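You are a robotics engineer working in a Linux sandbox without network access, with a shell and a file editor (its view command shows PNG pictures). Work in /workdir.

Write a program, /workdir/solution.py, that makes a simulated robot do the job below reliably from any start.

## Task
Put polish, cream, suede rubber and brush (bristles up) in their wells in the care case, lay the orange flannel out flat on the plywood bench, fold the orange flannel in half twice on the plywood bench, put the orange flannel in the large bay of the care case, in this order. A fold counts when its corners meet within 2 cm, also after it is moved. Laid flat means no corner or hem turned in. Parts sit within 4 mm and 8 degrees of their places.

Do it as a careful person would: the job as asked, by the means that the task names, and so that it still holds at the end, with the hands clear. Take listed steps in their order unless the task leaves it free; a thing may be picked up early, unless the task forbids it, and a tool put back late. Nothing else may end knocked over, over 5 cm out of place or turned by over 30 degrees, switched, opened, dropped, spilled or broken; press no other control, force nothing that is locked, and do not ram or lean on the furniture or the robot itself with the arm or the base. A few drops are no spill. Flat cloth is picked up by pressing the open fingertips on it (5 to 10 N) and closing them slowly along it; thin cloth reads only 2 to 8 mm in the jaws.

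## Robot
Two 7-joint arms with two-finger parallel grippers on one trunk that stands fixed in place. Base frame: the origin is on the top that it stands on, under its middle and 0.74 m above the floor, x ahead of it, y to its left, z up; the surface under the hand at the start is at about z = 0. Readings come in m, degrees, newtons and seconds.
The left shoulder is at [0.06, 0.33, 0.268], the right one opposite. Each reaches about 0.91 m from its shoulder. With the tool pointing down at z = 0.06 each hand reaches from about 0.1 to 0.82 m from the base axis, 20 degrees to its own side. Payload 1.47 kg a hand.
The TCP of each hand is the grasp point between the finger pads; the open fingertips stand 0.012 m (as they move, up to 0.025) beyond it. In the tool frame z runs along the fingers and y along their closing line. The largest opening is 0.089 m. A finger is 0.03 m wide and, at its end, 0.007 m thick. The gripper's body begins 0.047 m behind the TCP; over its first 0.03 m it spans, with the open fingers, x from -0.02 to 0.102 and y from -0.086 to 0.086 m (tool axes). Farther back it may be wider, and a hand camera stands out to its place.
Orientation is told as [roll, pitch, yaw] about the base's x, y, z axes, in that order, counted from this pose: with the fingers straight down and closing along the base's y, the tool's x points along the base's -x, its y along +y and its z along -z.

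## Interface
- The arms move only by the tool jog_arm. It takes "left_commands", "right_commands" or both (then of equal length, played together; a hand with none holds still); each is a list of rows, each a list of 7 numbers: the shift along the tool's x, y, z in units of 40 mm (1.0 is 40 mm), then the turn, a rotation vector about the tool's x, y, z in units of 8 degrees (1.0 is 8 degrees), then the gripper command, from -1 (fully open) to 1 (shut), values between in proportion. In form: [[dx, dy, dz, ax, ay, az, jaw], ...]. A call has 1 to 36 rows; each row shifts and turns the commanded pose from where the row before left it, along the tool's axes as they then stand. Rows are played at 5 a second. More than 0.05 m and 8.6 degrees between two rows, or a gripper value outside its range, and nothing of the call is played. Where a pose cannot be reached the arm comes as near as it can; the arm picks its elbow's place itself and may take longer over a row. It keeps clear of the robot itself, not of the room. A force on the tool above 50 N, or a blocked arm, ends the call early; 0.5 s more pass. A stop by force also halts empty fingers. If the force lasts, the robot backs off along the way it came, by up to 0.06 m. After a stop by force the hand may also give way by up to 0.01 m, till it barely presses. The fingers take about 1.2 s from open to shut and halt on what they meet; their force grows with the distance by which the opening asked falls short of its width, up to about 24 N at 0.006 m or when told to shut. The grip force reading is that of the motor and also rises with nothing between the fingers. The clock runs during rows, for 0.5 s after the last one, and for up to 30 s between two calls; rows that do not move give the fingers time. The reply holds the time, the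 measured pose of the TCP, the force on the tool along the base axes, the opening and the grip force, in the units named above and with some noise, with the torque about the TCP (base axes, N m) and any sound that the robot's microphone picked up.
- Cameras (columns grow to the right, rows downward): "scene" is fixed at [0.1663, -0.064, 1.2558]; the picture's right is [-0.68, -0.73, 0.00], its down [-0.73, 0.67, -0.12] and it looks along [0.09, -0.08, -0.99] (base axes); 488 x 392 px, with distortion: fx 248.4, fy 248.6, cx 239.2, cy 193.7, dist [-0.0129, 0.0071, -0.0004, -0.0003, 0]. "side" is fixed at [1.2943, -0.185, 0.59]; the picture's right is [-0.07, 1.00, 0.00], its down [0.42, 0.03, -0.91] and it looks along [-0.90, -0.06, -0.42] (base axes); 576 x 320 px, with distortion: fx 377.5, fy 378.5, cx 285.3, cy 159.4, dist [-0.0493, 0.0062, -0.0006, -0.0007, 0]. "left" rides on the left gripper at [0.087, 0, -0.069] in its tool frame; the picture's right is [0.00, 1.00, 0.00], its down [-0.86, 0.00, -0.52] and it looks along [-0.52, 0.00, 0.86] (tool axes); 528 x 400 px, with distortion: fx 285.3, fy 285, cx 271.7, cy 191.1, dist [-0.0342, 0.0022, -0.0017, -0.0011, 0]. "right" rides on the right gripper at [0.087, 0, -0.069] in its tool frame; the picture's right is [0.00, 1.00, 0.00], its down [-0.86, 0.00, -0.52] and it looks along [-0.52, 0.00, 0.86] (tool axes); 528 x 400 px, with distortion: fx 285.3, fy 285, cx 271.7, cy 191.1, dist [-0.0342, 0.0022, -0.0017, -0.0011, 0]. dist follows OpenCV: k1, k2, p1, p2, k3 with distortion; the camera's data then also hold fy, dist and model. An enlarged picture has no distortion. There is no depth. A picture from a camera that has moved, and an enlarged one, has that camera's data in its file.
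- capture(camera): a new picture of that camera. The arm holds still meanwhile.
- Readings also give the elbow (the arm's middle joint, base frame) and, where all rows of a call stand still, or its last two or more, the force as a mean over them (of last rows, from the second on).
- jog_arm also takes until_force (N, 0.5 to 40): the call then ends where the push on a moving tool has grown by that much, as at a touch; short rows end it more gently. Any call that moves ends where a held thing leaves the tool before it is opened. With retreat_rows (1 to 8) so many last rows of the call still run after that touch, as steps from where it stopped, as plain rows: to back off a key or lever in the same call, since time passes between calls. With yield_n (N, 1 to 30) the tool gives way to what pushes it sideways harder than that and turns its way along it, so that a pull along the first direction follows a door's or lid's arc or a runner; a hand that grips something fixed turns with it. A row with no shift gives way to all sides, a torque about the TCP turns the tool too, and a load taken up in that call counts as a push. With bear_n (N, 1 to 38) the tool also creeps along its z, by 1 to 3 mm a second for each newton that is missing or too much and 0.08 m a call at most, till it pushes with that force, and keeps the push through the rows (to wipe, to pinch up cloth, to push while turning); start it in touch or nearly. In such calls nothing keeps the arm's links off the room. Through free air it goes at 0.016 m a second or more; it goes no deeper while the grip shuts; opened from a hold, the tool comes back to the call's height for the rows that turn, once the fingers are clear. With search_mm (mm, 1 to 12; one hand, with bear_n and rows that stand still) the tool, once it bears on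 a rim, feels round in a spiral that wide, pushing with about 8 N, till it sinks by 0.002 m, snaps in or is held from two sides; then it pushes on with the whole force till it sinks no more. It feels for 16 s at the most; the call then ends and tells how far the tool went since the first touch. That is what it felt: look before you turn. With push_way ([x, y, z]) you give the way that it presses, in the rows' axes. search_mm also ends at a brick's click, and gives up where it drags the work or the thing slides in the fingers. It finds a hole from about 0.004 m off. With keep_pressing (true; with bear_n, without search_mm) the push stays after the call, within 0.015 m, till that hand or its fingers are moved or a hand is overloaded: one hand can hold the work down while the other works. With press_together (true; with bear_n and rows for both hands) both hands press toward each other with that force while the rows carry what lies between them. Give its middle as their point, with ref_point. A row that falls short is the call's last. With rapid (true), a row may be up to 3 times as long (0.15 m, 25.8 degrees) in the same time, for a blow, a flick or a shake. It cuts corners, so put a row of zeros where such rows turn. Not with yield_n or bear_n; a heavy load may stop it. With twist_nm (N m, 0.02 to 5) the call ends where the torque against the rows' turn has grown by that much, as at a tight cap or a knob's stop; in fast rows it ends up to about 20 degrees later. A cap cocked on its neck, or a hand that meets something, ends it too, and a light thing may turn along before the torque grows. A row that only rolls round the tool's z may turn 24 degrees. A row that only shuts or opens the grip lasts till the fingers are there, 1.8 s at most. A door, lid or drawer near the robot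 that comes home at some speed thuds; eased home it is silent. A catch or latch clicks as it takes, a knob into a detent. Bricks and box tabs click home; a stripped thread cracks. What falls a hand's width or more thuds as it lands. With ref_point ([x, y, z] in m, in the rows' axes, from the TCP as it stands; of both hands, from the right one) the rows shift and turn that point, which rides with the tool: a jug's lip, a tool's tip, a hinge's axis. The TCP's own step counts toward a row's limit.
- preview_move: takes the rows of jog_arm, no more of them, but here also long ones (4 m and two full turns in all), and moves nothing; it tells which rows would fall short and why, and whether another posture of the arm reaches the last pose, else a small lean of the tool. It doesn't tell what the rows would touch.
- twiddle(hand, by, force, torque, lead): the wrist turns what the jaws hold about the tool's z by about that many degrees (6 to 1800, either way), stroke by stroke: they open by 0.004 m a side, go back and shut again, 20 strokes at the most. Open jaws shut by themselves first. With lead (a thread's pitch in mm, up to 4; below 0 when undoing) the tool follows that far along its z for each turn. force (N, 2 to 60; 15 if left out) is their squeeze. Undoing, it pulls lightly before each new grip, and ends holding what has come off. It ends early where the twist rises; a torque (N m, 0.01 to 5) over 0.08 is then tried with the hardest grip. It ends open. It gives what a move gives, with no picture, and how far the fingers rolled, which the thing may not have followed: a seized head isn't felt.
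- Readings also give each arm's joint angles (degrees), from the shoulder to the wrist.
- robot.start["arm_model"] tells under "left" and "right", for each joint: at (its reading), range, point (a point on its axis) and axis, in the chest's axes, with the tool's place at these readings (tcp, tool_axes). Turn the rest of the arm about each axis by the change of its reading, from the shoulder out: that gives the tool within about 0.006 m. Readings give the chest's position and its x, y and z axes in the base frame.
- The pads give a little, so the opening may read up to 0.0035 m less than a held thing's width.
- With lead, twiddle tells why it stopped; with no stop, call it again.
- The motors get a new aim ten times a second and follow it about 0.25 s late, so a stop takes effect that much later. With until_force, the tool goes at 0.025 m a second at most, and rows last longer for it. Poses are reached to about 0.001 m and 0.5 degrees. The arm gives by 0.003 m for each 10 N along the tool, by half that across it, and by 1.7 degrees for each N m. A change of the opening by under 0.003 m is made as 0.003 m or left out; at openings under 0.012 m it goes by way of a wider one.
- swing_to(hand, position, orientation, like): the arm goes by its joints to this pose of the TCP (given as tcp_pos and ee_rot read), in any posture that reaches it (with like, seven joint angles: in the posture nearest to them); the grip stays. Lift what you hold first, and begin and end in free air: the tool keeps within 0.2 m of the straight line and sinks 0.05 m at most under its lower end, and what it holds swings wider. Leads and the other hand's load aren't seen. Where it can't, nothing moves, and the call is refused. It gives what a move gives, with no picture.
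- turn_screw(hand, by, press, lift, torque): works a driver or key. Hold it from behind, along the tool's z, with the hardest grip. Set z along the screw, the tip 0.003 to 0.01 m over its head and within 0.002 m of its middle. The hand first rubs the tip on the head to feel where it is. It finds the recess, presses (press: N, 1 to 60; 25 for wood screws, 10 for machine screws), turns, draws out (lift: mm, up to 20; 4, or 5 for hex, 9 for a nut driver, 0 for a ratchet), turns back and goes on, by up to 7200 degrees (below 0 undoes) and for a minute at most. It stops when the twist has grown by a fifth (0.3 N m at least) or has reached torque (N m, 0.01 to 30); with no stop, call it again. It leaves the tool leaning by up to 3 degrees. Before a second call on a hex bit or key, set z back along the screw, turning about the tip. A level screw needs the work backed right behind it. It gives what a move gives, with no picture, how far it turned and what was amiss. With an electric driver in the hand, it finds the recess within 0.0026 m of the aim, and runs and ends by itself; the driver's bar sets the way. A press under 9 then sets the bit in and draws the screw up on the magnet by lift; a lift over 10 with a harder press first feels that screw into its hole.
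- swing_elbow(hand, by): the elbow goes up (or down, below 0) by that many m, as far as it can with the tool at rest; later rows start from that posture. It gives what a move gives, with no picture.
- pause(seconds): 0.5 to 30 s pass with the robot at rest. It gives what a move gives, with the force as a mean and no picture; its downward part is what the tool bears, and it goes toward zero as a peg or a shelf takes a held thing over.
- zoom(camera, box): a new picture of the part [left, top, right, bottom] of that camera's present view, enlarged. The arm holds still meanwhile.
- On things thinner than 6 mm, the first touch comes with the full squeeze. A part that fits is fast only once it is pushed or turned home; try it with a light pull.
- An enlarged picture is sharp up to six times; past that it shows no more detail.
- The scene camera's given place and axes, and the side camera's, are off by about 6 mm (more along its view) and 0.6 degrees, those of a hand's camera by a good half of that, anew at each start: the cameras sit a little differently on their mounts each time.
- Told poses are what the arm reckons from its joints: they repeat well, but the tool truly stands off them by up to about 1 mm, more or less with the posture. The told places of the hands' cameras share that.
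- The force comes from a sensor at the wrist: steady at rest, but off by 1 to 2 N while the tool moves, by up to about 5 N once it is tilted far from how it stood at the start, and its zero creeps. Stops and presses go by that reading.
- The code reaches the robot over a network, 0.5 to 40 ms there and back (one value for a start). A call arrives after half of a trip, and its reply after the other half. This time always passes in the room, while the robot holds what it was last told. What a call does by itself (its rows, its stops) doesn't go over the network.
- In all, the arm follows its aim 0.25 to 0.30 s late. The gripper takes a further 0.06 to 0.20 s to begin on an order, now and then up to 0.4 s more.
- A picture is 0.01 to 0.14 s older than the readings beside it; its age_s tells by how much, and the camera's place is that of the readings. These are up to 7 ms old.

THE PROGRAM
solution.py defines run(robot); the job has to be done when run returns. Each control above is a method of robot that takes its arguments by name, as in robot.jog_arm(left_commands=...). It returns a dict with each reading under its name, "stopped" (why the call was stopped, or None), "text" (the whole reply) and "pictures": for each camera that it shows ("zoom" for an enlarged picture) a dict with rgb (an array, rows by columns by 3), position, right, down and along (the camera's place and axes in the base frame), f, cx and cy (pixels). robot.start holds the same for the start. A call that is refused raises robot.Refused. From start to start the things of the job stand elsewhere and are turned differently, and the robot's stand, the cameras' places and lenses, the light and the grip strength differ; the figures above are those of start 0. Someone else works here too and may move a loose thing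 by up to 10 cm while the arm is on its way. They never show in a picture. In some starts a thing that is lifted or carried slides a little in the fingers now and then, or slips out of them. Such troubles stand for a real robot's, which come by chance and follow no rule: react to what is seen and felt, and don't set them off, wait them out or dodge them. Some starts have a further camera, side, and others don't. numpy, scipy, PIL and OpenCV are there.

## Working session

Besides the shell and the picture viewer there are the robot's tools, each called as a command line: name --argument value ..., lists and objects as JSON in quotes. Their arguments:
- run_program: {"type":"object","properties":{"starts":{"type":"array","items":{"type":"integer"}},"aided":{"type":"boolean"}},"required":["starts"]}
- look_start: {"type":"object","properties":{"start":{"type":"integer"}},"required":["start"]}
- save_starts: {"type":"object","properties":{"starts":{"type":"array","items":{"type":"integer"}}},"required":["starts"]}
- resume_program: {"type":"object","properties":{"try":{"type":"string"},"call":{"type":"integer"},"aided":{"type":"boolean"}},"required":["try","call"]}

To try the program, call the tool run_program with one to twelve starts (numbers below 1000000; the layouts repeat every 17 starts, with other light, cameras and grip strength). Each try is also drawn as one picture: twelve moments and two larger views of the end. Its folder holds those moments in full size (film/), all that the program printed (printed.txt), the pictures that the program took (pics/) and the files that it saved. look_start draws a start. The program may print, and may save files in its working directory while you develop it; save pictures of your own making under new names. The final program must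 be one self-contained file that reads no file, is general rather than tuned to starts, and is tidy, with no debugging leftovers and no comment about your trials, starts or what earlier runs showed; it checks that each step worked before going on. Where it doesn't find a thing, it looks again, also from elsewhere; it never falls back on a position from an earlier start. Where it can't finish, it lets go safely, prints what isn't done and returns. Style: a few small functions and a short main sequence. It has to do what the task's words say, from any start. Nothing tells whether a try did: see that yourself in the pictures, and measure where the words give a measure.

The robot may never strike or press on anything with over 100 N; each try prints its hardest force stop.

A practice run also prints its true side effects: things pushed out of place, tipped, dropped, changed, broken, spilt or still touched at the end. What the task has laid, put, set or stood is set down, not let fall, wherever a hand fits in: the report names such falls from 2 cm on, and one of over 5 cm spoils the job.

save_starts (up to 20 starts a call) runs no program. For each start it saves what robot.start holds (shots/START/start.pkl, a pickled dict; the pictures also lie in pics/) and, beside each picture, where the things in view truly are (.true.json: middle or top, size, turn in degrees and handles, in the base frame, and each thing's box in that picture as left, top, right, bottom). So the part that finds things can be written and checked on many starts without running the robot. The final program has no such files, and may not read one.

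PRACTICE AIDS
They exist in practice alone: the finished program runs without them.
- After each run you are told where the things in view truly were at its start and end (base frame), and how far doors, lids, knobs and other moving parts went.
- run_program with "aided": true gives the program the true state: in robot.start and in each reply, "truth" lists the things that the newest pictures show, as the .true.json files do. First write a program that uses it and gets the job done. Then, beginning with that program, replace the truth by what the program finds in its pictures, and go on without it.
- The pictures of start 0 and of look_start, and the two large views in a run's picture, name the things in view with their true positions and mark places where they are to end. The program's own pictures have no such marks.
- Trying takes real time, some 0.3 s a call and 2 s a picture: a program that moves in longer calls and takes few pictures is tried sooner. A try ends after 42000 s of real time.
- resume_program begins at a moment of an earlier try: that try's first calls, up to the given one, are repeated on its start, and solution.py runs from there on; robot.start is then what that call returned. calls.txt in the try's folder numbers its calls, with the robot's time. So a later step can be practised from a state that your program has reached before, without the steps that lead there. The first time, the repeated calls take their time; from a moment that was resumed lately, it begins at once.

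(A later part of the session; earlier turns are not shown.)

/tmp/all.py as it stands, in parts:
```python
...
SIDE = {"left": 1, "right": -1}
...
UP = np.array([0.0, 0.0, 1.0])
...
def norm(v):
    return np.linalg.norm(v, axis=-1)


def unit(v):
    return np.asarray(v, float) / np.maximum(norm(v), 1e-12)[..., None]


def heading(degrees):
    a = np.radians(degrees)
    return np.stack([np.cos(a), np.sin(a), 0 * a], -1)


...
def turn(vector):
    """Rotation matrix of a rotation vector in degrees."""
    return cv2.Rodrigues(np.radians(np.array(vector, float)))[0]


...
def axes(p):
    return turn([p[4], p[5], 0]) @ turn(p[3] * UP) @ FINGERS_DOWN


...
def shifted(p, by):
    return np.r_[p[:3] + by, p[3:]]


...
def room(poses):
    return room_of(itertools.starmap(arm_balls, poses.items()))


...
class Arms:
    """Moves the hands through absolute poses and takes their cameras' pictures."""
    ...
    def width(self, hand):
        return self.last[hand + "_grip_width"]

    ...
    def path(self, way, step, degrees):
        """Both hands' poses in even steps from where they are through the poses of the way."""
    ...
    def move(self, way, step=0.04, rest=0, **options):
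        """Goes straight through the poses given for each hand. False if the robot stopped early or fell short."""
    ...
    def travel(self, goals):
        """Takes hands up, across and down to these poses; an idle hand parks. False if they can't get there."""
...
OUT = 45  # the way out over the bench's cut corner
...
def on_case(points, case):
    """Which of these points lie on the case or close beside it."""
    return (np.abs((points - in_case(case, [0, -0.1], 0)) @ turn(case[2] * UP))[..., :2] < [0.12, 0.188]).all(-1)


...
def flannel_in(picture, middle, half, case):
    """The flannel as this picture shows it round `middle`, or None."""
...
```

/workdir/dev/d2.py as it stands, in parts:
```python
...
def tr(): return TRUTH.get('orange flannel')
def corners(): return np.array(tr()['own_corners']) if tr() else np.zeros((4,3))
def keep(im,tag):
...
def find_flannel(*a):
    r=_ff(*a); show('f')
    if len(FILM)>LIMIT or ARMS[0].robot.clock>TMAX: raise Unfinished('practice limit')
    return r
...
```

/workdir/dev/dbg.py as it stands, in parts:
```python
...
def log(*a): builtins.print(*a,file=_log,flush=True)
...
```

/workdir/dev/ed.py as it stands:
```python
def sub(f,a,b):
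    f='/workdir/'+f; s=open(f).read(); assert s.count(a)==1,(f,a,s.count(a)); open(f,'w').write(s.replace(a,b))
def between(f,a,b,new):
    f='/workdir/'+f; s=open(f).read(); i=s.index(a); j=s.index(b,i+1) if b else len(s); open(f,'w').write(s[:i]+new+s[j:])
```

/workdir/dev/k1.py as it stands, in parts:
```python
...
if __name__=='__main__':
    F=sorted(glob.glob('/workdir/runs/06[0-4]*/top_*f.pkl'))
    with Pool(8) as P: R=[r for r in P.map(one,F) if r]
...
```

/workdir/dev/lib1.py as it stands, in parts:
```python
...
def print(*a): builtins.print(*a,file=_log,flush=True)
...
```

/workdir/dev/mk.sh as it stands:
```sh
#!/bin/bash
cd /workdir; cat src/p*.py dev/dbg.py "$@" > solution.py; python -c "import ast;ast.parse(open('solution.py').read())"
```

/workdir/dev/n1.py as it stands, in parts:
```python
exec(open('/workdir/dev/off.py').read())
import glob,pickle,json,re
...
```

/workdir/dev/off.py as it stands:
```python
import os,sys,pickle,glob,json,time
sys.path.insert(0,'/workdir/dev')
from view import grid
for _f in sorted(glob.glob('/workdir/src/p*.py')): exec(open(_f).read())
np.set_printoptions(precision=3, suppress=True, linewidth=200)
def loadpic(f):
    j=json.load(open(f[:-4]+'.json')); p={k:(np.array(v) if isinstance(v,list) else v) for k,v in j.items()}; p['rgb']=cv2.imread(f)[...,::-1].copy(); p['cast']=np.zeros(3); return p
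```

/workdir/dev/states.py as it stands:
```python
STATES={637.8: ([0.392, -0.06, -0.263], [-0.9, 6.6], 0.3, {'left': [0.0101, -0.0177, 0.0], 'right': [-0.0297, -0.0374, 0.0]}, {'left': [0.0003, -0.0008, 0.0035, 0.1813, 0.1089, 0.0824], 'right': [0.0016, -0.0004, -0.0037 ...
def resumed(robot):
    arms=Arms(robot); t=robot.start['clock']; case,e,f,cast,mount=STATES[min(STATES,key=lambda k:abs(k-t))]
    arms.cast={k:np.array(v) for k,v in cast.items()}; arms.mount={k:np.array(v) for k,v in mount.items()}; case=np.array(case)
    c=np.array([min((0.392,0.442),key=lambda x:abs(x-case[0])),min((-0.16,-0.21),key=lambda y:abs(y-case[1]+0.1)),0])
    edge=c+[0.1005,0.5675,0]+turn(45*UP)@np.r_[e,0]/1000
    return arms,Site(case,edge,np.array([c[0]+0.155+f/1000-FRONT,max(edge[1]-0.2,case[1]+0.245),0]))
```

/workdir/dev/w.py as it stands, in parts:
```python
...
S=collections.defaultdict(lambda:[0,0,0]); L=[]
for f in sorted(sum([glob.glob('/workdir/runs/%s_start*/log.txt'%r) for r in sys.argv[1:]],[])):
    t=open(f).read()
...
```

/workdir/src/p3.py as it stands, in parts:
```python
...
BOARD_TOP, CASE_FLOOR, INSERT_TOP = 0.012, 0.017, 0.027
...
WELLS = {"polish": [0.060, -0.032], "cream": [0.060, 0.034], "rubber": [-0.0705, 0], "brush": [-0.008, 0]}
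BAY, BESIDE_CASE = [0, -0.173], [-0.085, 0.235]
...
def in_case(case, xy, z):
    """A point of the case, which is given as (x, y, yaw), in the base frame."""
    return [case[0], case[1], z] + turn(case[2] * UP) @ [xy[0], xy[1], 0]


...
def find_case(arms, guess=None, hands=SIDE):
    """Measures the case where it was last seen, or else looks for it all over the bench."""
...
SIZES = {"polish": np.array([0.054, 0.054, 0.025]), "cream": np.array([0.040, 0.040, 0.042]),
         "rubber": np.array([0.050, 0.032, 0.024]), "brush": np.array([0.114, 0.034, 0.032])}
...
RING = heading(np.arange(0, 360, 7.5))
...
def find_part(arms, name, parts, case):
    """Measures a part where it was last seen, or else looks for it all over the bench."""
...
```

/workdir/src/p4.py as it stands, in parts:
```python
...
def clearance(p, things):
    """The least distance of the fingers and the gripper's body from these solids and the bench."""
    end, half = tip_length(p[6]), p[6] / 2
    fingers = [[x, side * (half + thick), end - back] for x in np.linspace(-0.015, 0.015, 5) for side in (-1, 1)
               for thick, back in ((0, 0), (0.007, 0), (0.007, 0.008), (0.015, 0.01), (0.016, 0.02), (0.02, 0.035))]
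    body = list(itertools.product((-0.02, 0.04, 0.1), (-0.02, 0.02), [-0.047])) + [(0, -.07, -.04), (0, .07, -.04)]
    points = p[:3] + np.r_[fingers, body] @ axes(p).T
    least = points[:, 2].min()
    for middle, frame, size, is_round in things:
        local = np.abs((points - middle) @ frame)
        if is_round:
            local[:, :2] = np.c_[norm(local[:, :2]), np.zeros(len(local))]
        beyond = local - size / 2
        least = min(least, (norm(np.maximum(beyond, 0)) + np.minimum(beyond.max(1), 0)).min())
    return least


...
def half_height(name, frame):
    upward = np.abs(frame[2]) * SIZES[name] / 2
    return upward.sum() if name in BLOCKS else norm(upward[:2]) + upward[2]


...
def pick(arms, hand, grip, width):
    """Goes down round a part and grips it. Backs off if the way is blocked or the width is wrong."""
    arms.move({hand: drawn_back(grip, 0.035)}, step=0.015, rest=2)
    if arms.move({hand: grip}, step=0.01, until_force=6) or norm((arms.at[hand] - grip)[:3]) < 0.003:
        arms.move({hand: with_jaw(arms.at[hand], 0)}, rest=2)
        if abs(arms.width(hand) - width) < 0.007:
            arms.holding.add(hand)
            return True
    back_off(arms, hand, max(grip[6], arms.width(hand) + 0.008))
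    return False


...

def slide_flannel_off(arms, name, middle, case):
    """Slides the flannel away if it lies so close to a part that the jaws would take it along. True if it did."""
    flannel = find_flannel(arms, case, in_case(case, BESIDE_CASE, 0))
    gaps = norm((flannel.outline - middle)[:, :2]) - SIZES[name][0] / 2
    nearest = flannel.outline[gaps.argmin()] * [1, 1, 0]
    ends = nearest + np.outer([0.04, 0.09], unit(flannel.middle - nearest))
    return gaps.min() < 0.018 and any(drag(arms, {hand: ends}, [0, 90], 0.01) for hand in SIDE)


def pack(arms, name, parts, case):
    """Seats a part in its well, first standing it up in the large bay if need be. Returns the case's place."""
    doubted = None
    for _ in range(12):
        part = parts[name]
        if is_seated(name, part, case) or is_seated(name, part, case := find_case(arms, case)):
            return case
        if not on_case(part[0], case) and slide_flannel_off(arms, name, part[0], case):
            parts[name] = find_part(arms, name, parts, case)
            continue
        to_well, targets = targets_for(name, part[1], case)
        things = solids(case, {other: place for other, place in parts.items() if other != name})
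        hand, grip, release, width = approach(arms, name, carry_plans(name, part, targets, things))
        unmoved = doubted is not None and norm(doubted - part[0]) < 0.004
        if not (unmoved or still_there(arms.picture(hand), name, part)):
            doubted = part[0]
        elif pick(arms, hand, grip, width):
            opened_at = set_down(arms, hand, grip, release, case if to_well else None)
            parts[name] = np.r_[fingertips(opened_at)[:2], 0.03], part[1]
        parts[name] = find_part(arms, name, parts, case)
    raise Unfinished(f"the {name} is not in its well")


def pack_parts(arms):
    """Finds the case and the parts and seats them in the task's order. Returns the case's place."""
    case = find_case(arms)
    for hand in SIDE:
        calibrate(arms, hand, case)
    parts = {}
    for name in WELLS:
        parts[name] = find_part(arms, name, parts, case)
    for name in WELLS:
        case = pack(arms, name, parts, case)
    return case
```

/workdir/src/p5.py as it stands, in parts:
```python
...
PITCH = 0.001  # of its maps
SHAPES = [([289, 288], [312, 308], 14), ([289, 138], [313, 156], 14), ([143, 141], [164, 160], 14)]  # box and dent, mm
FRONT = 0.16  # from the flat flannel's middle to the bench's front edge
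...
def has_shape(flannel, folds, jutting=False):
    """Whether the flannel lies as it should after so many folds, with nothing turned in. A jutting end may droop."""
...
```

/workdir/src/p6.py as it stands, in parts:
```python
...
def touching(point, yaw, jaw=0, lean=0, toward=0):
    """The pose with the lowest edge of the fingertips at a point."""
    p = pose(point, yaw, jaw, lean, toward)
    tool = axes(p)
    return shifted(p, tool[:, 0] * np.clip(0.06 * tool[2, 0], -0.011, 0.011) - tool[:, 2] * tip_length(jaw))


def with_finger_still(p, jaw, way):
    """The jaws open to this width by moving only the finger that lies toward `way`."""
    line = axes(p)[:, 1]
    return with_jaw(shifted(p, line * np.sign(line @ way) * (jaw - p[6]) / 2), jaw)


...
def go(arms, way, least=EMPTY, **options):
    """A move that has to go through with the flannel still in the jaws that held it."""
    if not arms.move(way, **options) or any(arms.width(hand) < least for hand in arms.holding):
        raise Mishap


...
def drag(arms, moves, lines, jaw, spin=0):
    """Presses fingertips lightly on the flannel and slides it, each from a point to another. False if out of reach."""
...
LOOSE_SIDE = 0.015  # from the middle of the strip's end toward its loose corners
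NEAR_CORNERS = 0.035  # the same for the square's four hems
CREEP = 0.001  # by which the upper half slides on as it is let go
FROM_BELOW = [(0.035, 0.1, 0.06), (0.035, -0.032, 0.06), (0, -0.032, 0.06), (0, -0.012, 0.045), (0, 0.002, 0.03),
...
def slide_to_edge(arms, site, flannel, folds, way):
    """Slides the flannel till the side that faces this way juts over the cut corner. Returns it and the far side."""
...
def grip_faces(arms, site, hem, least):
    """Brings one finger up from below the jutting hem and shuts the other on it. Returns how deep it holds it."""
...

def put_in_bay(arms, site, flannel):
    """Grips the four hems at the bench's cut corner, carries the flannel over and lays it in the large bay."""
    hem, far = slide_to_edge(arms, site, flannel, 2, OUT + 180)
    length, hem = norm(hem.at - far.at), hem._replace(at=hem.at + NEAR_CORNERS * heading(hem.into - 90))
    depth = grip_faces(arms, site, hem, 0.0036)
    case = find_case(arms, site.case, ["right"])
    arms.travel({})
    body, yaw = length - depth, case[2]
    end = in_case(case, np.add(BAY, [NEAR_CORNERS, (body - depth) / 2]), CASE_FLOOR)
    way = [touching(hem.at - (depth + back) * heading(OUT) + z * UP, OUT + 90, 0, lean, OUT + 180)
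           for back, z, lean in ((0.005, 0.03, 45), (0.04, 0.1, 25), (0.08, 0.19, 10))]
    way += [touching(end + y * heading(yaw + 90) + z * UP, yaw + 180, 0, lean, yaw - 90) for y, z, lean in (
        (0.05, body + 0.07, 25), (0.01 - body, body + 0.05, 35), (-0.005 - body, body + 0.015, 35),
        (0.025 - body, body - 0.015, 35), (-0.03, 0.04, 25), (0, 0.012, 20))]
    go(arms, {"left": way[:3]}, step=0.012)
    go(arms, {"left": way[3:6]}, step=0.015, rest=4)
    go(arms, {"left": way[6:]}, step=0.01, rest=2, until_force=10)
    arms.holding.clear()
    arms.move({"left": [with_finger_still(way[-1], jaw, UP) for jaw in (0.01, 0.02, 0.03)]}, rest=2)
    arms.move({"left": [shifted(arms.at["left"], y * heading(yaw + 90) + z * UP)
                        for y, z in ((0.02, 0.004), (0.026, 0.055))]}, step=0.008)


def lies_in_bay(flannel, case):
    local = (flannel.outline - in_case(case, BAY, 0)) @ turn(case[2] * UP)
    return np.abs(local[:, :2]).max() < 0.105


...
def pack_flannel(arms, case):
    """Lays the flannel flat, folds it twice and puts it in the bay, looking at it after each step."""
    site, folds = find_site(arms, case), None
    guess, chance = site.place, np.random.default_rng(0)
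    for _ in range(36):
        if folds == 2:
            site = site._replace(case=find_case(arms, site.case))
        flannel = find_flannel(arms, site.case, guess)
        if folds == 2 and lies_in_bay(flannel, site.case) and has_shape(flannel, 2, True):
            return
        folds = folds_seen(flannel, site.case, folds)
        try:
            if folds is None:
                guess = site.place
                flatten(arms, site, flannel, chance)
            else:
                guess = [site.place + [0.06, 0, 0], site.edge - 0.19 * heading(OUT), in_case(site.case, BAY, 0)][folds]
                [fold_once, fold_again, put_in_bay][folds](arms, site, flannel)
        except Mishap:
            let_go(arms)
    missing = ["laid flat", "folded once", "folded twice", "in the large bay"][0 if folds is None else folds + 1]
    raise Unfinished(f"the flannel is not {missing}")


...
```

```bash
cd /workdir; python - <<'E'
import sys; sys.path.insert(0,'dev')
from ed import *
between('src/p4.py','def slide_flannel_off','def pack(arms','''def slide_flannel_off(arms, parts, case):
    """Slides the flannel away if it lies so close to a part that the jaws would take it along."""
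    flannel = find_flannel(arms, case, in_case(case, BESIDE_CASE, 0))
    gaps = {name: norm((flannel.outline - middle)[:, :2]) - SIZES[name][0] / 2 for name, (middle, _) in parts.items()}
    name = min(gaps, key=lambda name: gaps[name].min())
    nearest = flannel.outline[gaps[name].argmin()] * [1, 1, 0]
    ends = nearest + np.outer([0.04, 0.085], unit(flannel.middle - nearest))
    if gaps[name].min() < 0.012 and any(drag(arms, {hand: ends}, [0, 90], 0.01) for hand in SIDE):
        parts[name] = find_part(arms, name, parts, case)


def nudge(arms, hand, name, part, grip, things):
    """Slides a part by its top the way that gives this grip the most room."""
    top = part[0] + half_height(name, part[1]) * UP
    way = max(RING, key=lambda way: sum(clearance(shifted(grip, far * way), things) for far in (0.005, 0.01, 0.02)))
    drag(arms, {hand: (top, top + 0.02 * way)}, [grip[3] + 90, grip[3]], 0.01)


''')
sub('src/p4.py','''        if not on_case(part[0], case) and slide_flannel_off(arms, name, part[0], case):
            parts[name] = find_part(arms, name, parts, case)
            continue
''','')
sub('src/p4.py','''0.03], part[1]
''','''0.03], part[1]
        elif clearance(grip, things) < 0:
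            nudge(arms, hand, name, part, grip, things)
''')
sub('src/p4.py','''    for name in WELLS:
        case = pack(''','''    slide_flannel_off(arms, parts, case)
    for name in WELLS:
        case = pack(''')
sub('src/p6.py','''NEAR_CORNERS = 0.035  # the same for the square's four hems
''','')
between('src/p6.py','def put_in_bay','def lies_in_bay','''def upright(point, yaw):
    """The left hand's shut fingertips at a point, leaning no more than its arm needs: a lean lets the corners droop."""
    poses = [touching(point, yaw, 0, lean, yaw + 90) for lean in range(0, 40, 2)]
    return next((p for p in poses if room({"left": p}) > 0.01), poses[-1])


def put_in_bay(arms, site, flannel):
    """Grips the four hems at the bench's cut corner, carries the flannel over and lays it in the large bay."""
    as_folded = norm(flannel.middle - site.edge) > 0.14  # then its hems still face away from the corner
    hem, far = slide_to_edge(arms, site, flannel, 2, OUT + 180 * as_folded)
    depth = grip_faces(arms, site, hem, 0.0036)
    case = find_case(arms, site.case, ["right"])
    arms.travel({})
    body, onward = norm(hem.at - far.at) - depth, heading(case[2] + 90)
    end = in_case(case, BAY, CASE_FLOOR) + ((body - depth) / 2 - 0.006) * onward
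    way = [touching(hem.at - (depth + back) * heading(OUT) + z * UP, OUT + 90, 0, lean, OUT + 180)
           for back, z, lean in ((0.005, 0.03, 35), (0.04, 0.1, 10), (0.08, 0.19, 0))]
    way += [upright(end + y * onward + z * UP, case[2] + 180) for y, z in (
        (0.05, body + 0.07), (0.016 - body, body + 0.05), (-0.006 - body, body + 0.015),
        (0.023 - body, body - 0.015), (-0.03, 0.04), (0, 0.012))]
    go(arms, {"left": way[:3]}, step=0.012)
    go(arms, {"left": way[3:6]}, step=0.015, rest=4)
    go(arms, {"left": way[6:]}, step=0.01, rest=2, until_force=10)
    arms.holding.clear()
    arms.move({"left": [with_finger_still(way[-1], jaw, -onward) for jaw in (0.01, 0.02, 0.03)]}, rest=2)
    arms.move({"left": [shifted(arms.at["left"], y * onward + z * UP) for y, z in ((0.02, 0.004), (0.026, 0.055))]},
              step=0.008)


''')
E
python dev/rs.py 062_start43 | head -1; cat > dev/r3.py <<'E'
TMAX=9999
def run(robot):
    arms=Arms(robot); case,e,f,cast,mount=STATES[KEY]
    arms.cast={k:np.array(v) for k,v in cast.items()}; arms.mount={k:np.array(v) for k,v in mount.items()}; case=find_case(arms,np.array(case))
    parts={n:(in_case(case,WELLS[n],CASE_FLOOR+SIZES[n][2]/2),turn(90*UP)) for n in WELLS}; parts['brush']=(np.array([0.26,-0.243,0.028]),turn(88*UP))
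    pack(arms,'brush',parts,case); arms.travel({})
E
echo "KEY=$(python dev/rs.py 062_start43 | head -1 | sed 's/.*([0-9]*, //; s/,.*//')" >> dev/r3.py; tail -1 dev/r3.py; python dev/rs.py 062_start43 >/dev/null; dev/mk.sh dev/d2.py dev/states.py dev/r3.py
```

```text
062_start43 0 (609, 976.3, 'zoom')
KEY=976.3
```

resume_program --try "069_start43" --call 298 --aided true

```text
start 43: the program crashed; ended at 1049 s after 475 calls; force stops 0; side effects: none; picture: runs/076_start43/film.png
truly, at the start (base frame, m): red polish tin middle [0.222, -0.315, 0.025], turned 90.0 degrees; blue cream jar middle [0.204, 0.063, 0.021], turned -48.0 degrees; shoe brush middle [0.222, -0.195, 0.028], turned 90.0 degrees; grey suede rubber middle [0.292, 0.062, 0.012], turned -39.0 degrees; orange flannel middle [0.336, 0.217, 0.018], its own corners [[0.413, 0.255, 0.001], [0.307, 0.289, 0.002], [0.235, 0.183, 0.003], [0.436, 0.149, 0.004]], 30% lying open; plywood bench top [0.152, -0.21, 0.0], turned 90.0 degrees; large bay of the care case top [0.392, -0.232, 0.017], turned 90.0 degrees; wooden care case middle [0.392, -0.16, 0.027], turned 90.0 degrees; care kit board middle [0.337, -0.16, 0.006], turned 90.0 degrees
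truly, at the end (base frame, m): red polish tin middle [0.442, -0.144, 0.03], turned 92.0 degrees; blue cream jar middle [0.451, -0.078, 0.038], turned -86.0 degrees; shoe brush middle [0.242, -0.273, 0.028], turned 83.0 degrees; grey suede rubber middle [0.317, -0.096, 0.029], turned -97.0 degrees; orange flannel middle [0.337, 0.247, 0.016], its own corners [[0.411, 0.278, 0.001], [0.311, 0.312, 0.002], [0.23, 0.215, 0.006], [0.449, 0.203, 0.005]], 29% lying open; plywood bench top [0.152, -0.21, 0.0], turned 90.0 degrees; large bay of the care case top [0.364, -0.277, 0.017], turned 83.0 degrees; care kit board middle [0.334, -0.164, 0.006], turned 90.0 degrees; wooden care case middle [0.373, -0.205, 0.027], turned 83.0 degrees
Traceback (most recent call last):
  File "solution.py", line 1717, in run
    pack(arms,'brush',parts,case); arms.travel({})
    ~~~~^^^^^^^^^^^^^^^^^^^^^^^^^
  File "solution.py", line 923, in pack
    raise Unfinished(f"the {name} is not in its well")
<run_path>.Unfinished: the brush is not in its well
```

```bash
cd /workdir; cut -c1-170 runs/076_*/log.txt; python - <<'E'
import cv2,numpy as np,glob
p=sorted(glob.glob('runs/069_start36/pics/*zoom.png')); print([x[-12:-9] for x in p[:36]])
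ims=[cv2.resize(cv2.imread(p[i]),(400,303)) for i in (11,12,13,14)]
cv2.imwrite('/tmp/m.png',np.hstack(ims))
E
```

```text
approach t=395 left [0.26, -0.21, 0.05, 88.0, 0.0, -0.0] [90.  0. -0.] of 20
still_there t=395 False
measure_part t=416 ('brush', ([0.26, -0.243, 0.028], 0, [-0.1, 0.1, 0.0, 0]))
approach t=428 left [0.26, -0.21, 0.05, 87.62, 0.0, -0.0] [90.  0. -0.] of 20
  release at [ 0.2616 -0.2128  0.0645] [-0.2  0.5  1. ] 0.0504
pick t=434 (False, 0.0585)
measure_part t=475 ('brush', ([0.271, -0.245, 0.028], 0, [0.1, -0.1, 0.0, 0]))
approach t=482 left [0.27, -0.25, 0.05, 89.53, 0.0, 0.0] [90.  0. -0.] of 20
still_there t=482 True
pick t=492 (True, 0.0395)
case_still_at t=496 (False, None)
  release at [ 0.2716 -0.2455  0.0567] [0.3 1.  0.4] 0.0372
measure_part t=522 ('brush', ([0.266, -0.247, 0.028], 0, [-0.6, 0.8, 0.0, 0]))
approach t=533 left [0.27, -0.25, 0.05, 88.82, -0.0, 0.0] [89.  0. -0.] of 20
still_there t=533 True
pick t=542 (True, 0.0395)
case_still_at t=545 (False, None)
  release at [ 0.2674 -0.2472  0.0531] [0.1 0.8 1.1] 0.0395
measure_part t=578 ('brush', ([0.264, -0.251, 0.028], 0, [0.2, -0.3, 0.0, 0]))
approach t=590 left [0.26, -0.25, 0.05, 88.39, 0.0, -0.0] [89.  0. -0.] of 20
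still_there t=590 True
pick t=599 (True, 0.0395)
case_still_at t=604 (False, None)
  release at [ 0.2646 -0.2514  0.0539] [-0.8  1.2  0.8] 0.0395
measure_part t=637 ('brush', ([0.26, -0.253, 0.028], 0, [0.2, -0.2, 0.0, 0]))
approach t=650 left [0.26, -0.25, 0.05, 87.25, 0.0, -0.0] [88.  0. -0.] of 20
still_there t=650 True
pick t=660 (True, 0.0395)
case_still_at t=663 (False, None)
  release at [ 0.2608 -0.2535  0.0529] [-0.2  0.8  0.8] 0.0395
measure_part t=696 ('brush', ([0.257, -0.256, 0.028], 0, [0.4, -0.1, 0.0, 0]))
approach t=709 left [0.26, -0.26, 0.05, 86.69, -0.0, 0.0] [87.  0. -0.] of 20
still_there t=709 True
pick t=719 (True, 0.0395)
case_still_at t=722 (False, None)
  release at [ 0.2585 -0.2565  0.0508] [-0.1  1.7  1.6] 0.0395
measure_part t=754 ('brush', ([0.255, -0.258, 0.028], 0, [0.3, 0.2, 0.0, 0]))
approach t=766 left [0.26, -0.26, 0.05, 85.7, 0.0, -0.0] [86.  0. -0.] of 20
still_there t=766 True
pick t=776 (True, 0.04)
case_still_at t=779 (False, None)
  release at [ 0.2557 -0.2584  0.0531] [-0.7  1.7  1.3] 0.0395
measure_part t=813 ('brush', ([0.253, -0.262, 0.028], 0, [-0.4, 0.5, 0.0, 0]))
approach t=826 left [0.25, -0.26, 0.05, 85.14, -0.0, 0.0] [86.  0. -0.] of 20
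still_there t=826 True
pick t=836 (True, 0.0395)
case_still_at t=839 (False, None)
  release at [ 0.2543 -0.2617  0.0509] [0.1 2.  1.6] 0.0395
measure_part t=872 ('brush', ([0.251, -0.265, 0.028], 0, [-0.4, 0.3, 0.0, 0]))
approach t=885 left [0.25, -0.26, 0.05, 84.63, 0.0, -0.0] [85.  0. -0.] of 20
still_there t=885 True
pick t=895 (True, 0.04)
case_still_at t=899 (False, None)
  release at [ 0.251  -0.2641  0.051 ] [-0.5  0.3  0.8] 0.0395
measure_part t=931 ('brush', ([0.247, -0.268, 0.028], 0, [-0.1, -0.1, 0.0, 0]))
approach t=944 left [0.25, -0.24, 0.05, 83.83, 0.0, -0.0] [84.  0. -0.] of 20
still_there t=944 True
pick t=954 (True, 0.0395)
case_still_at t=958 (False, None)
  release at [ 0.2516 -0.2387  0.0527] [-0.2  2.   0.8] 0.0395
measure_part t=991 ('brush', ([0.244, -0.271, 0.028], 0, [0.2, 0.2, 0.0, 0]))
approach t=1003 left [0.25, -0.24, 0.05, 83.05, 0.0, -0.0] [84.  0. -0.] of 20
still_there t=1003 True
pick t=1013 (True, 0.0395)
case_still_at t=1017 (False, None)
  release at [ 0.2488 -0.2413  0.0529] [0.  1.3 0.8] 0.0395
measure_part t=1049 ('brush', ([0.242, -0.273, 0.028], 0, [-0.2, -0.4, 0.0, 0]))
['006', '008', '013', '015', '019', '024', '026', '036', '042', '049', '057', '063', '065', '074', '081', '085', '092', '095', '098', '100', '103', '105', '127', '129', '131', '134', '136', '138', '154', '158', '160', '162', '165', '181', '184', '186']
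```

View /tmp/m.png

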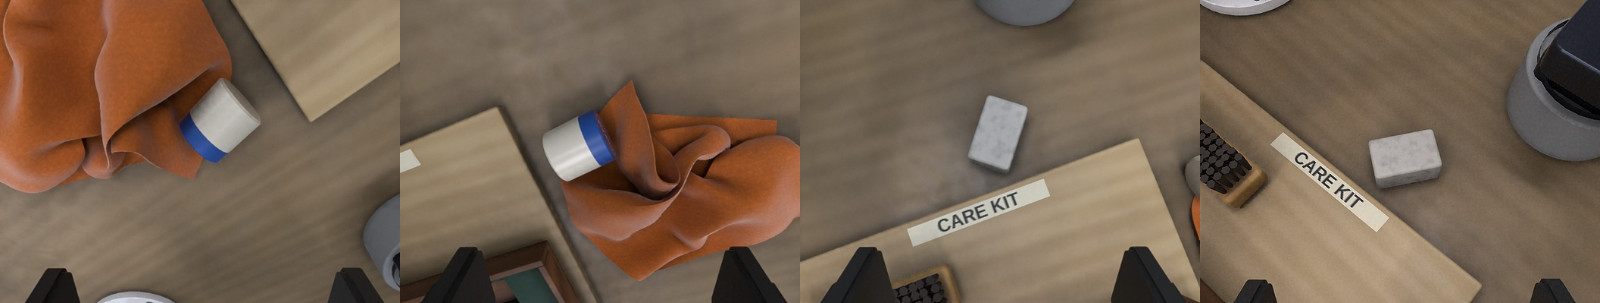

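```bash
cd /workdir; grep -h "^pick" runs/06[2-9]*/log.txt runs/0[012]*/log.txt 2>/dev/null | sed 's/.*(//; s/)//' | awk -F', ' '{printf "%s %.0f\n",$1,$2*1000}' | sort | uniq -c | tr '\n' ';'; python - <<'E'
import sys; sys.path.insert(0,'dev')
from ed import *
sub('src/p4.py','''    """The least distance of the fingers and the gripper's body from these solids and the bench."""''','''    """The least distance of the fingers, the space between them and the gripper's body from the solids and bench."""''')
sub('src/p4.py','''    points = p[:3] + np.r_[fingers, body] @ axes(p).T''','''    between = list(itertools.product((-0.015, 0.015), np.linspace(-half, half, 15), [end]))
    points = p[:3] + np.r_[fingers, between, body] @ axes(p).T''')
sub('src/p4.py','''    way = max(RING, key=lambda way: sum(clearance(shifted(grip, far * way), things) for far in (0.005, 0.01, 0.02)))
''','''    way = max(RING, key=lambda way: sum(clearance(shifted(grip, far * way), things) for far in (0.01, 0.015, 0.02)))
''')
sub('src/p4.py','''if abs(arms.width(hand) - width) < 0.007:''','''if -0.007 < arms.width(hand) - width < 0.004:''')
E
dev/mk.sh dev/d2.py dev/states.py dev/r3.py
```

```text
      1 False 48;      1 False 50;      1 False 56;     11 False 58;      1 False 66;      3 False 70;      1 False 71;      1 False 78;      1 False 88;     30 False 89;      1 True 30;     18 True 31;      2 True 32;      3 True 33;     59 True 34;      9 True 35;      4 True 36;     34 True 39;     75 True 40;      4 True 41;      1 True 42;     62 True 48;      5 True 49;      2 True 50;      1 True 51;      1 True 52;     14 True 53;     76 True 54;
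```

resume_program --try "069_start43" --call 298 --aided true

```text
start 43: the program ran to its end; ended at 512 s after 107 calls; force stops 0; side effects: none; picture: runs/077_start43/film.png
truly, at the start (base frame, m): red polish tin middle [0.222, -0.315, 0.025], turned 90.0 degrees; blue cream jar middle [0.204, 0.063, 0.021], turned -48.0 degrees; shoe brush middle [0.222, -0.195, 0.028], turned 90.0 degrees; grey suede rubber middle [0.292, 0.062, 0.012], turned -39.0 degrees; orange flannel middle [0.336, 0.217, 0.018], its own corners [[0.413, 0.255, 0.001], [0.307, 0.289, 0.002], [0.235, 0.183, 0.003], [0.436, 0.149, 0.004]], 30% lying open; plywood bench top [0.152, -0.21, 0.0], turned 90.0 degrees; large bay of the care case top [0.392, -0.232, 0.017], turned 90.0 degrees; wooden care case middle [0.392, -0.16, 0.027], turned 90.0 degrees; care kit board middle [0.337, -0.16, 0.006], turned 90.0 degrees
truly, at the end (base frame, m): red polish tin middle [0.452, -0.093, 0.03], turned 101.0 degrees; blue cream jar middle [0.452, -0.027, 0.038], turned -70.0 degrees; shoe brush middle [0.384, -0.06, 0.033], turned 90.0 degrees; grey suede rubber middle [0.323, -0.06, 0.029], turned -90.0 degrees; orange flannel middle [0.336, 0.247, 0.016], its own corners [[0.411, 0.278, 0.001], [0.311, 0.312, 0.002], [0.23, 0.215, 0.006], [0.447, 0.196, 0.004]], 28% lying open; plywood bench top [0.152, -0.21, 0.0], turned 90.0 degrees; large bay of the care case top [0.392, -0.233, 0.017], turned 90.0 degrees
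```

```bash
cd /workdir; cut -c1-170 runs/077_*/log.txt | head -30
```

```text
approach t=394 left [0.26, -0.21, 0.05, 88.0, 0.0, -0.0] [90.  0. -0.] of 20
still_there t=394 False
measure_part t=416 ('brush', ([0.26, -0.243, 0.028], 0, [-0.4, -0.2, 0.0, 0]))
approach t=428 left [0.26, -0.21, 0.05, 87.24, 0.0, -0.0] [90.  0. -0.] of 20
  release at [ 0.2612 -0.2142  0.0647] [-0.2  0.5  1.4] 0.0504
pick t=434 (False, 0.0585)
measure_part t=474 ('brush', ([0.244, -0.244, 0.028], 0, [0.7, 0.2, 0.0, 0]))
approach t=483 left [0.24, -0.24, 0.05, 87.51, -0.0, 0.0] [90.  0. -0.] of 20
still_there t=483 True
pick t=489 (True, 0.0341)
case_still_at t=492 (np.True_, np.True_)
  release at [ 0.3841 -0.0604  0.0526] [0.1 1.1 1.1] 0.0341
measure_part t=508 ('brush', ([0.384, -0.06, 0.033], 0, [-0.1, 0.2, 0.0, 0]))
```

```bash
cd /workdir; sed -i 's/- width < 0.004:/- width < 0.0045:/' src/p4.py; cat > dev/bay2.py <<'E'
exec(open('/workdir/dev/off.py').read())
R=[]
for d in sorted(sum([glob.glob('/workdir/runs/%s_start*'%r) for r in sys.argv[1:]],[])):
    fs=sorted(glob.glob(d+'/top_*f.pkl'))
    if not fs: continue
    pic,t,mid=pickle.load(open(fs[-1],'rb'))
    if not t or t['centre'][1]>-0.15: continue
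    C=np.array(t['own_corners']); G=max(norm(p-q) for p,q in itertools.combinations(C,2))*1000
    f=flannel_in(pic,mid,0.3,np.array([mid[0],mid[1]+0.173,0]))
    R.append((round(G),d[14:].replace('_start',':'),(f.size*1000).round().astype(int).tolist(),'d%.0f r%.0f'%(f.dent*1000,f.ridge*100),[round(k.doubt) for k in f.tips]))
print('; '.join(' '.join(map(str,r)).replace(', ',',') for r in sorted(R)))
E
python dev/bay2.py '06?' '07?'
```

```text
5 062:46 [149,147] d5 r3 [0,0,0,1]; 5 065:55 [150,147] d5 r2 [0,0,0,1]; 6 065:51 [150,147] d5 r3 [0,0,0,0]; 6 066:69 [149,147] d5 r2 [0,0,0,0]; 7 062:48 [148,145] d4 r3 [0,0,0,0]; 7 065:52 [150,147] d5 r2 [0,0,0,0]; 7 065:57 [151,147] d5 r3 [0,0,0,0]; 8 062:45 [149,146] d4 r4 [0,0,0,0]; 9 065:56 [149,148] d11 r5 [0,0,0,5]; 9 065:61 [151,148] d4 r2 [0,0,0,0]; 9 066:58 [148,147] d5 r4 [0,0,1,1]; 9 066:64 [151,145] d5 r4 [0,0,0,0]; 9 066:67 [152,148] d6 r3 [0,0,1,1]; 9 069:59 [151,142] d28 r25 [0,1,1,1,2,11,22]; 10 074:65 [147,147] d5 r4 [0,0,0,0]; 11 062:36 [150,147] d6 r4 [0,0,0,1]; 11 062:49 [150,143] d6 r4 [0,0,1,1]; 11 065:54 [149,148] d6 r3 [0,0,1,2]; 11 065:60 [150,147] d5 r4 [0,0,1,1]; 11 066:75 [151,150] d5 r3 [0,0,0,1]; 11 075:48 [150,146] d6 r3 [0,0,0,1]; 12 062:35 [147,145] d5 r3 [0,0,1,1]; 12 062:43 [148,145] d5 r3 [0,0,0,0]; 12 065:62 [149,144] d6 r2 [0,0,0,0]; 13 062:34 [147,146] d5 r2 [0,0,0,0]; 13 069:66 [149,146] d5 r2 [0,0,0,1]; 14 065:53 [148,146] d5 r3 [0,0,0,0]; 15 062:37 [155,147] d8 r5 [0,1,1,2]; 15 062:38 [148,148] d6 r3 [0,0,0,1]; 15 066:63 [150,143] d7 r5 [0,0,1,1]; 15 066:84 [148,147] d6 r8 [0,1,1,1]; 16 072:65 [149,148] d7 r4 [0,0,0,1]; 19 065:59 [150,148] d7 r5 [0,1,1,2]; 19 066:77 [148,148] d6 r3 [0,0,0,1]; 19 069:65 [147,147] d6 r3 [0,0,0,1]; 22 066:79 [152,147] d11 r3 [0,0,2,3]; 24 062:50 [150,147]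 d7 r4 [0,0,1,1]; 25 069:56 [150,149] d26 r8 [0,0,1,2]; 26 069:72 [150,149] d22 r11 [1,1,1,1,26]; 39 066:72 [152,149] d17 r7 [0,1,1,9,14]; 47 069:50 [150,149] d10 r9 [0,0,1,4]
```

```bash
cd /workdir; python - <<'E'
import sys; sys.path.insert(0,'dev')
from ed import *
sub('src/p6.py','''def lies_in_bay(flannel, case):
    local = (flannel.outline - in_case(case, BAY, 0)) @ turn(case[2] * UP)
    return np.abs(local[:, :2]).max() < 0.105
''','''def is_packed(flannel, case):
    """Whether the flannel lies in the large bay, still folded, with no corner sticking out."""
    local = (flannel.outline - in_case(case, BAY, 0)) @ turn(case[2] * UP)
    return np.abs(local[:, :2]).max() < 0.105 and has_shape(flannel, 2) and flannel.dent < 0.01
''')
sub('src/p6.py','lies_in_bay(flannel, site.case) and has_shape(flannel, 2, True)','is_packed(flannel, site.case)')
sub('src/p5.py','([143, 141], [164, 160], 14)','([142, 139], [164, 160], 14)')
E
cat > dev/r4.py <<'E'
TMAX=1700
_ip=is_packed; NP=[0]
def is_packed(f,c):
    NP[0]+=1; r=_ip(f,c); log('packed',r); return r and NP[0]>2
def run(robot):
    arms,site=resumed(robot)
    global find_site, folds_seen
    find_site=lambda a,c: site
    _f=folds_seen; first=[1]
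    def folds_seen(f,c,b): return 2 if first and first.pop() else _f(f,c,b)
    NP[0]=1
    pack_flannel(arms,site.case); arms.travel({})
E
dev/mk.sh dev/d2.py dev/states.py dev/r4.py
```

```text
(no output)
```

resume_program --try "069_start65" --call 442 --aided true

```text
start 65: the program crashed; ended at 1749 s after 550 calls; force stops 0; side effects: none; picture: runs/078_start65/film.png
truly, at the start (base frame, m): red polish tin middle [0.222, -0.315, 0.025], turned 90.0 degrees; blue cream jar middle [0.195, -0.019, 0.033], turned 33.0 degrees; shoe brush middle [0.218, -0.147, 0.028], turned -133.0 degrees; grey suede rubber middle [0.24, 0.075, 0.012], turned 168.0 degrees; orange flannel middle [0.263, 0.203, 0.019], its own corners [[0.348, 0.229, 0.006], [0.242, 0.277, 0.002], [0.155, 0.143, 0.001], [0.361, 0.15, 0.003]], 30% lying open; plywood bench top [0.152, -0.21, 0.0], turned 90.0 degrees; large bay of the care case top [0.392, -0.232, 0.017], turned 90.0 degrees; wooden care case middle [0.392, -0.16, 0.027], turned 90.0 degrees; care kit board middle [0.337, -0.16, 0.006], turned 90.0 degrees
truly, at the end (base frame, m): red polish tin middle [0.453, -0.094, 0.03], turned 106.0 degrees; blue cream jar middle [0.453, -0.028, 0.038], turned 26.0 degrees; shoe brush middle [0.384, -0.06, 0.033], turned -90.0 degrees; grey suede rubber middle [0.321, -0.061, 0.029], turned 90.0 degrees; orange flannel middle [0.374, -0.227, 0.023], its own corners [[0.46, -0.171, 0.02], [0.404, -0.232, 0.026], [0.452, -0.166, 0.018], [0.454, -0.169, 0.019]], 27% lying open; plywood bench top [0.152, -0.21, 0.0], turned 90.0 degrees; large bay of the care case top [0.392, -0.233, 0.017], turned 90.0 degrees; near heel margin middle [0.166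, 0.673, 0.186], turned to 77.1 degrees (shut 0.0, open 80.0); wooden care case middle [0.392, -0.161, 0.027], turned 90.0 degrees; far heel margin middle [0.108, 0.673, 0.186], turned to 74.5 degrees (shut 0.0, open 80.0); care kit board middle [0.337, -0.16, 0.006], turned 90.0 degrees
truly, parts that move: near heel margin turns from 0 (shut) to 80 (open) degrees: 77.1 at the start, 77.1 to 77.1 on the way, 77.1 at the end; far heel margin turns from 0 (shut) to 80 (open) degrees: 74.5 at the start, 74.5 to 74.5 on the way, 74.5 at the end
Traceback (most recent call last):
  File "solution.py", line 1725, in run
    pack_flannel(arms,site.case); arms.travel({})
    ~~~~~~~~~~~~^^^^^^^^^^^^^^^^
  File "solution.py", line 1522, in pack_flannel
    flannel = find_flannel(arms, site.case, guess)
  File "solution.py", line 1641, in find_flannel
    if len(FILM)>LIMIT or ARMS[0].robot.clock>TMAX: raise Unfinished('practice limit')
                                                    ^^^^^^^^^^^^^^^^^^^^^^^^^^^^^^^^^^
<run_path>.Unfinished: practice limit
```

```bash
cd /workdir; sed 's/, / /g; s/ open//; s/ g \[.*//' runs/078_*/log.txt | cut -c1-110 | tr '\n' '|'
```

```text
#0 f t713 [153 151] dent 7 r7 s26 [2] 0.27 G 10 [[4 1 4] [2 0 6] [-1 1 -1] [-5 -2 1]]|put_in_bay|   faces 0.0049 [-1.  -0.8  3.2]|#1 f t773 [148 148] dent 5 r4 s25 [2] 0.27 G 9 [[1 1 20] [-1 -4 22] [0 4 18] [0 -1 18]]|packed True|   TRAIL|   pinch b15-F0/-46 l=20.0 [1.9]|  MISHAP t806 flatten:1393>trail:1646>trail:1382>go:1127 [0.0 0.0883]|#2 f t829 [149 147] dent 5 r22 s25 [] 0.27 G 20 [[4 2 21] [-11 -7 24] [4 5 18] [3 0 18]]|   TRAIL|   pinch F5-F15/89 l=20.3 [2.4]|  MISHAP t861 flatten:1393>trail:1646>trail:1382>go:1127 [0.0 0.0883]|#3 f t880 [148 147] dent 5 r28 s24 [] 0.27 G 21 [[6 -2 22] [-15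 1 24] [5 2 18] [5 -2 18]]|   TRAIL|   pinch F5-F2/-6 l=19.9 [2.7]|  MISHAP t916 flatten:1393>trail:1646>trail:1382>go:1127 [0.0 0.0883]|#4 f t936 [149 149] dent 6 r20 s25 [] 0.26 G 34 [[7 -8 22] [-16 17 26] [5 -2 18] [4 -7 18]]|   TRAIL|   pinch F35-F0/-43 l=20.2 [2.4]|  MISHAP t972 flatten:1393>trail:1646>trail:1382>go:1127 [0.0 0.0883]|#5 f t993 [149 148] dent 8 r23 s24 [] 0.26 G 50 [[10 -10 22] [-27 23 24] [9 -4 18] [8 -9 18]]|   TRAIL|   pinch F33-F3/-32 l=20.3 [6.7]|  MISHAP t1026 flatten:1393>trail:1646>trail:1382>go:1127 [0.0 0.0883]|#6 f t1047 [149 148] dent 6 r22 s25 [] 0.26|   TRAIL|   pinch F35-F2/-43 l=20.3 [3.2]|  MISHAP t1083 flatten:1393>trail:1646>trail:1382>go:1127 [0.0 0.0883]|#7 f t1102 [149 148] dent 7 r24 s25 [] 0.26 G 49 [[9 -11 22] [-25 25 25] [8 -4 18] [8 -9 19]]|   TRAIL|   pinch F29-F1/-47 l=20.4 [3.2]|  MISHAP t1137 flatten:1393>trail:1646>trail:1382>go:1127 [0.0 0.0883]|#8 f t1156 [149 149] dent 8 r24 s24 [] 0.26|   TRAIL|   pinch F25-F40/-27 l=20.5 [3.5]|  MISHAP t1187 flatten:1393>trail:1646>trail:1382>go:1127 [0.0 0.0883]|#9 f t1206 [150 149] dent 9 r26 s24 [] 0.27 G 63 [[15 -7 21] [-43 15 22] [15 -2 18] [13 -6 19]]|   TRAIL|   pinch F34-F41/-49 l=20.5 [3.5]|  MISHAP t1240 flatten:1393>trail:1646>trail:1382>go:1127 [0.0 0.0883]|#10 f t1260 [152 151] dent 9 r26 s25 [] 0.27 G 58 [[14 -8 21] [-37 11 40] [12 0 18] [11 -4 19]]|   TRAIL|   pinch F29-F13/-49 l=20.3 [4.1]|  MISHAP t1298 flatten:1393>trail:1646>trail:1382>go:1127 [0.0 0.0883]|#11 f t1318 [151 150] dent 8 r25 s25 [] 0.27 G 55 [[12 -11 21] [-31 21 31] [10 -3 18] [9 -7 19]]|   TRAIL|   pinch F7-F8/-6 l=20.3 [3.2]|  MISHAP t1357 flatten:1393>trail:1646>trail:1382>go:1127 [0.0 0.0883]|#12 f t1376 [151 150] dent 9 r27 s25 [] 0.27 G 69 [[15 -11 21] [-41 21 45] [14 -3 18] [12 -7 19]]|   TRAIL|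   pinch F27-F7/-51 l=20.5 [3.2]|  MISHAP t1408 flatten:1393>trail:1646>trail:1382>go:1127 [0.0 0.0883]|#13 f t1427 [151 150] dent 8 r25 s25 [] 0.27 G 60 [[13 -9 21] [-35 18 44] [12 -2 18] [10 -6 19]]|   TRAIL|   pinch F16-F2/-16 l=20.4 [2.7]|  MISHAP t1466 flatten:1393>trail:1646>trail:1382>go:1127 [0.0 0.0883]|#14 f t1486 [152 151] dent 10 r27 s25 [] 0.27 G 68 [[15 -10 21] [-41 18 47] [14 -2 18] [12 -6 19]]|   TRAIL|   pinch d15-F0/34 l=20.5 [3.2]|  MISHAP t1517 flatten:1393>trail:1646>trail:1382>go:1127 [0.0 0.0883]|#15 f t1536 [151 151] dent 10 r27 s25 [] 0.27 G 64 [[13 -12 21] [-36 21 45] [12 -2 18] [10 -7 19]]|   TRAIL|   pinch F25-F5/-52 l=20.3 [3.2]|  MISHAP t1573 flatten:1393>trail:1646>trail:1382>go:1127 [0.0 0.0883]|#16 f t1592 [152 151] dent 10 r25 s25 [] 0.27|   TRAIL|   pinch F29-F4/-51 l=20.7 [3.5]|  MISHAP t1624 flatten:1393>trail:1646>trail:1382>go:1127 [0.0 0.0883]|#17 f t1645 [156 152] dent 13 r26 s25 [] 0.27|   TRAIL|   pinch F20-F2/-51 l=22.8 [2.4]|  MISHAP t1677 flatten:1393>trail:1646>trail:1382>go:1127 [0.0 0.0883]|#18 f t1697 [153 150] dent 11 r20 s25 [] 0.27|   TRAIL|   pinch F27-F4/-65 l=20.9 [4.1]|  MISHAP t1730 flatten:1393>trail:1646>trail:1382>go:1127 [0.0 0.0883]|#19 f t1750 [153 152] dent 11 r27 s25 [] 0.27|
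```

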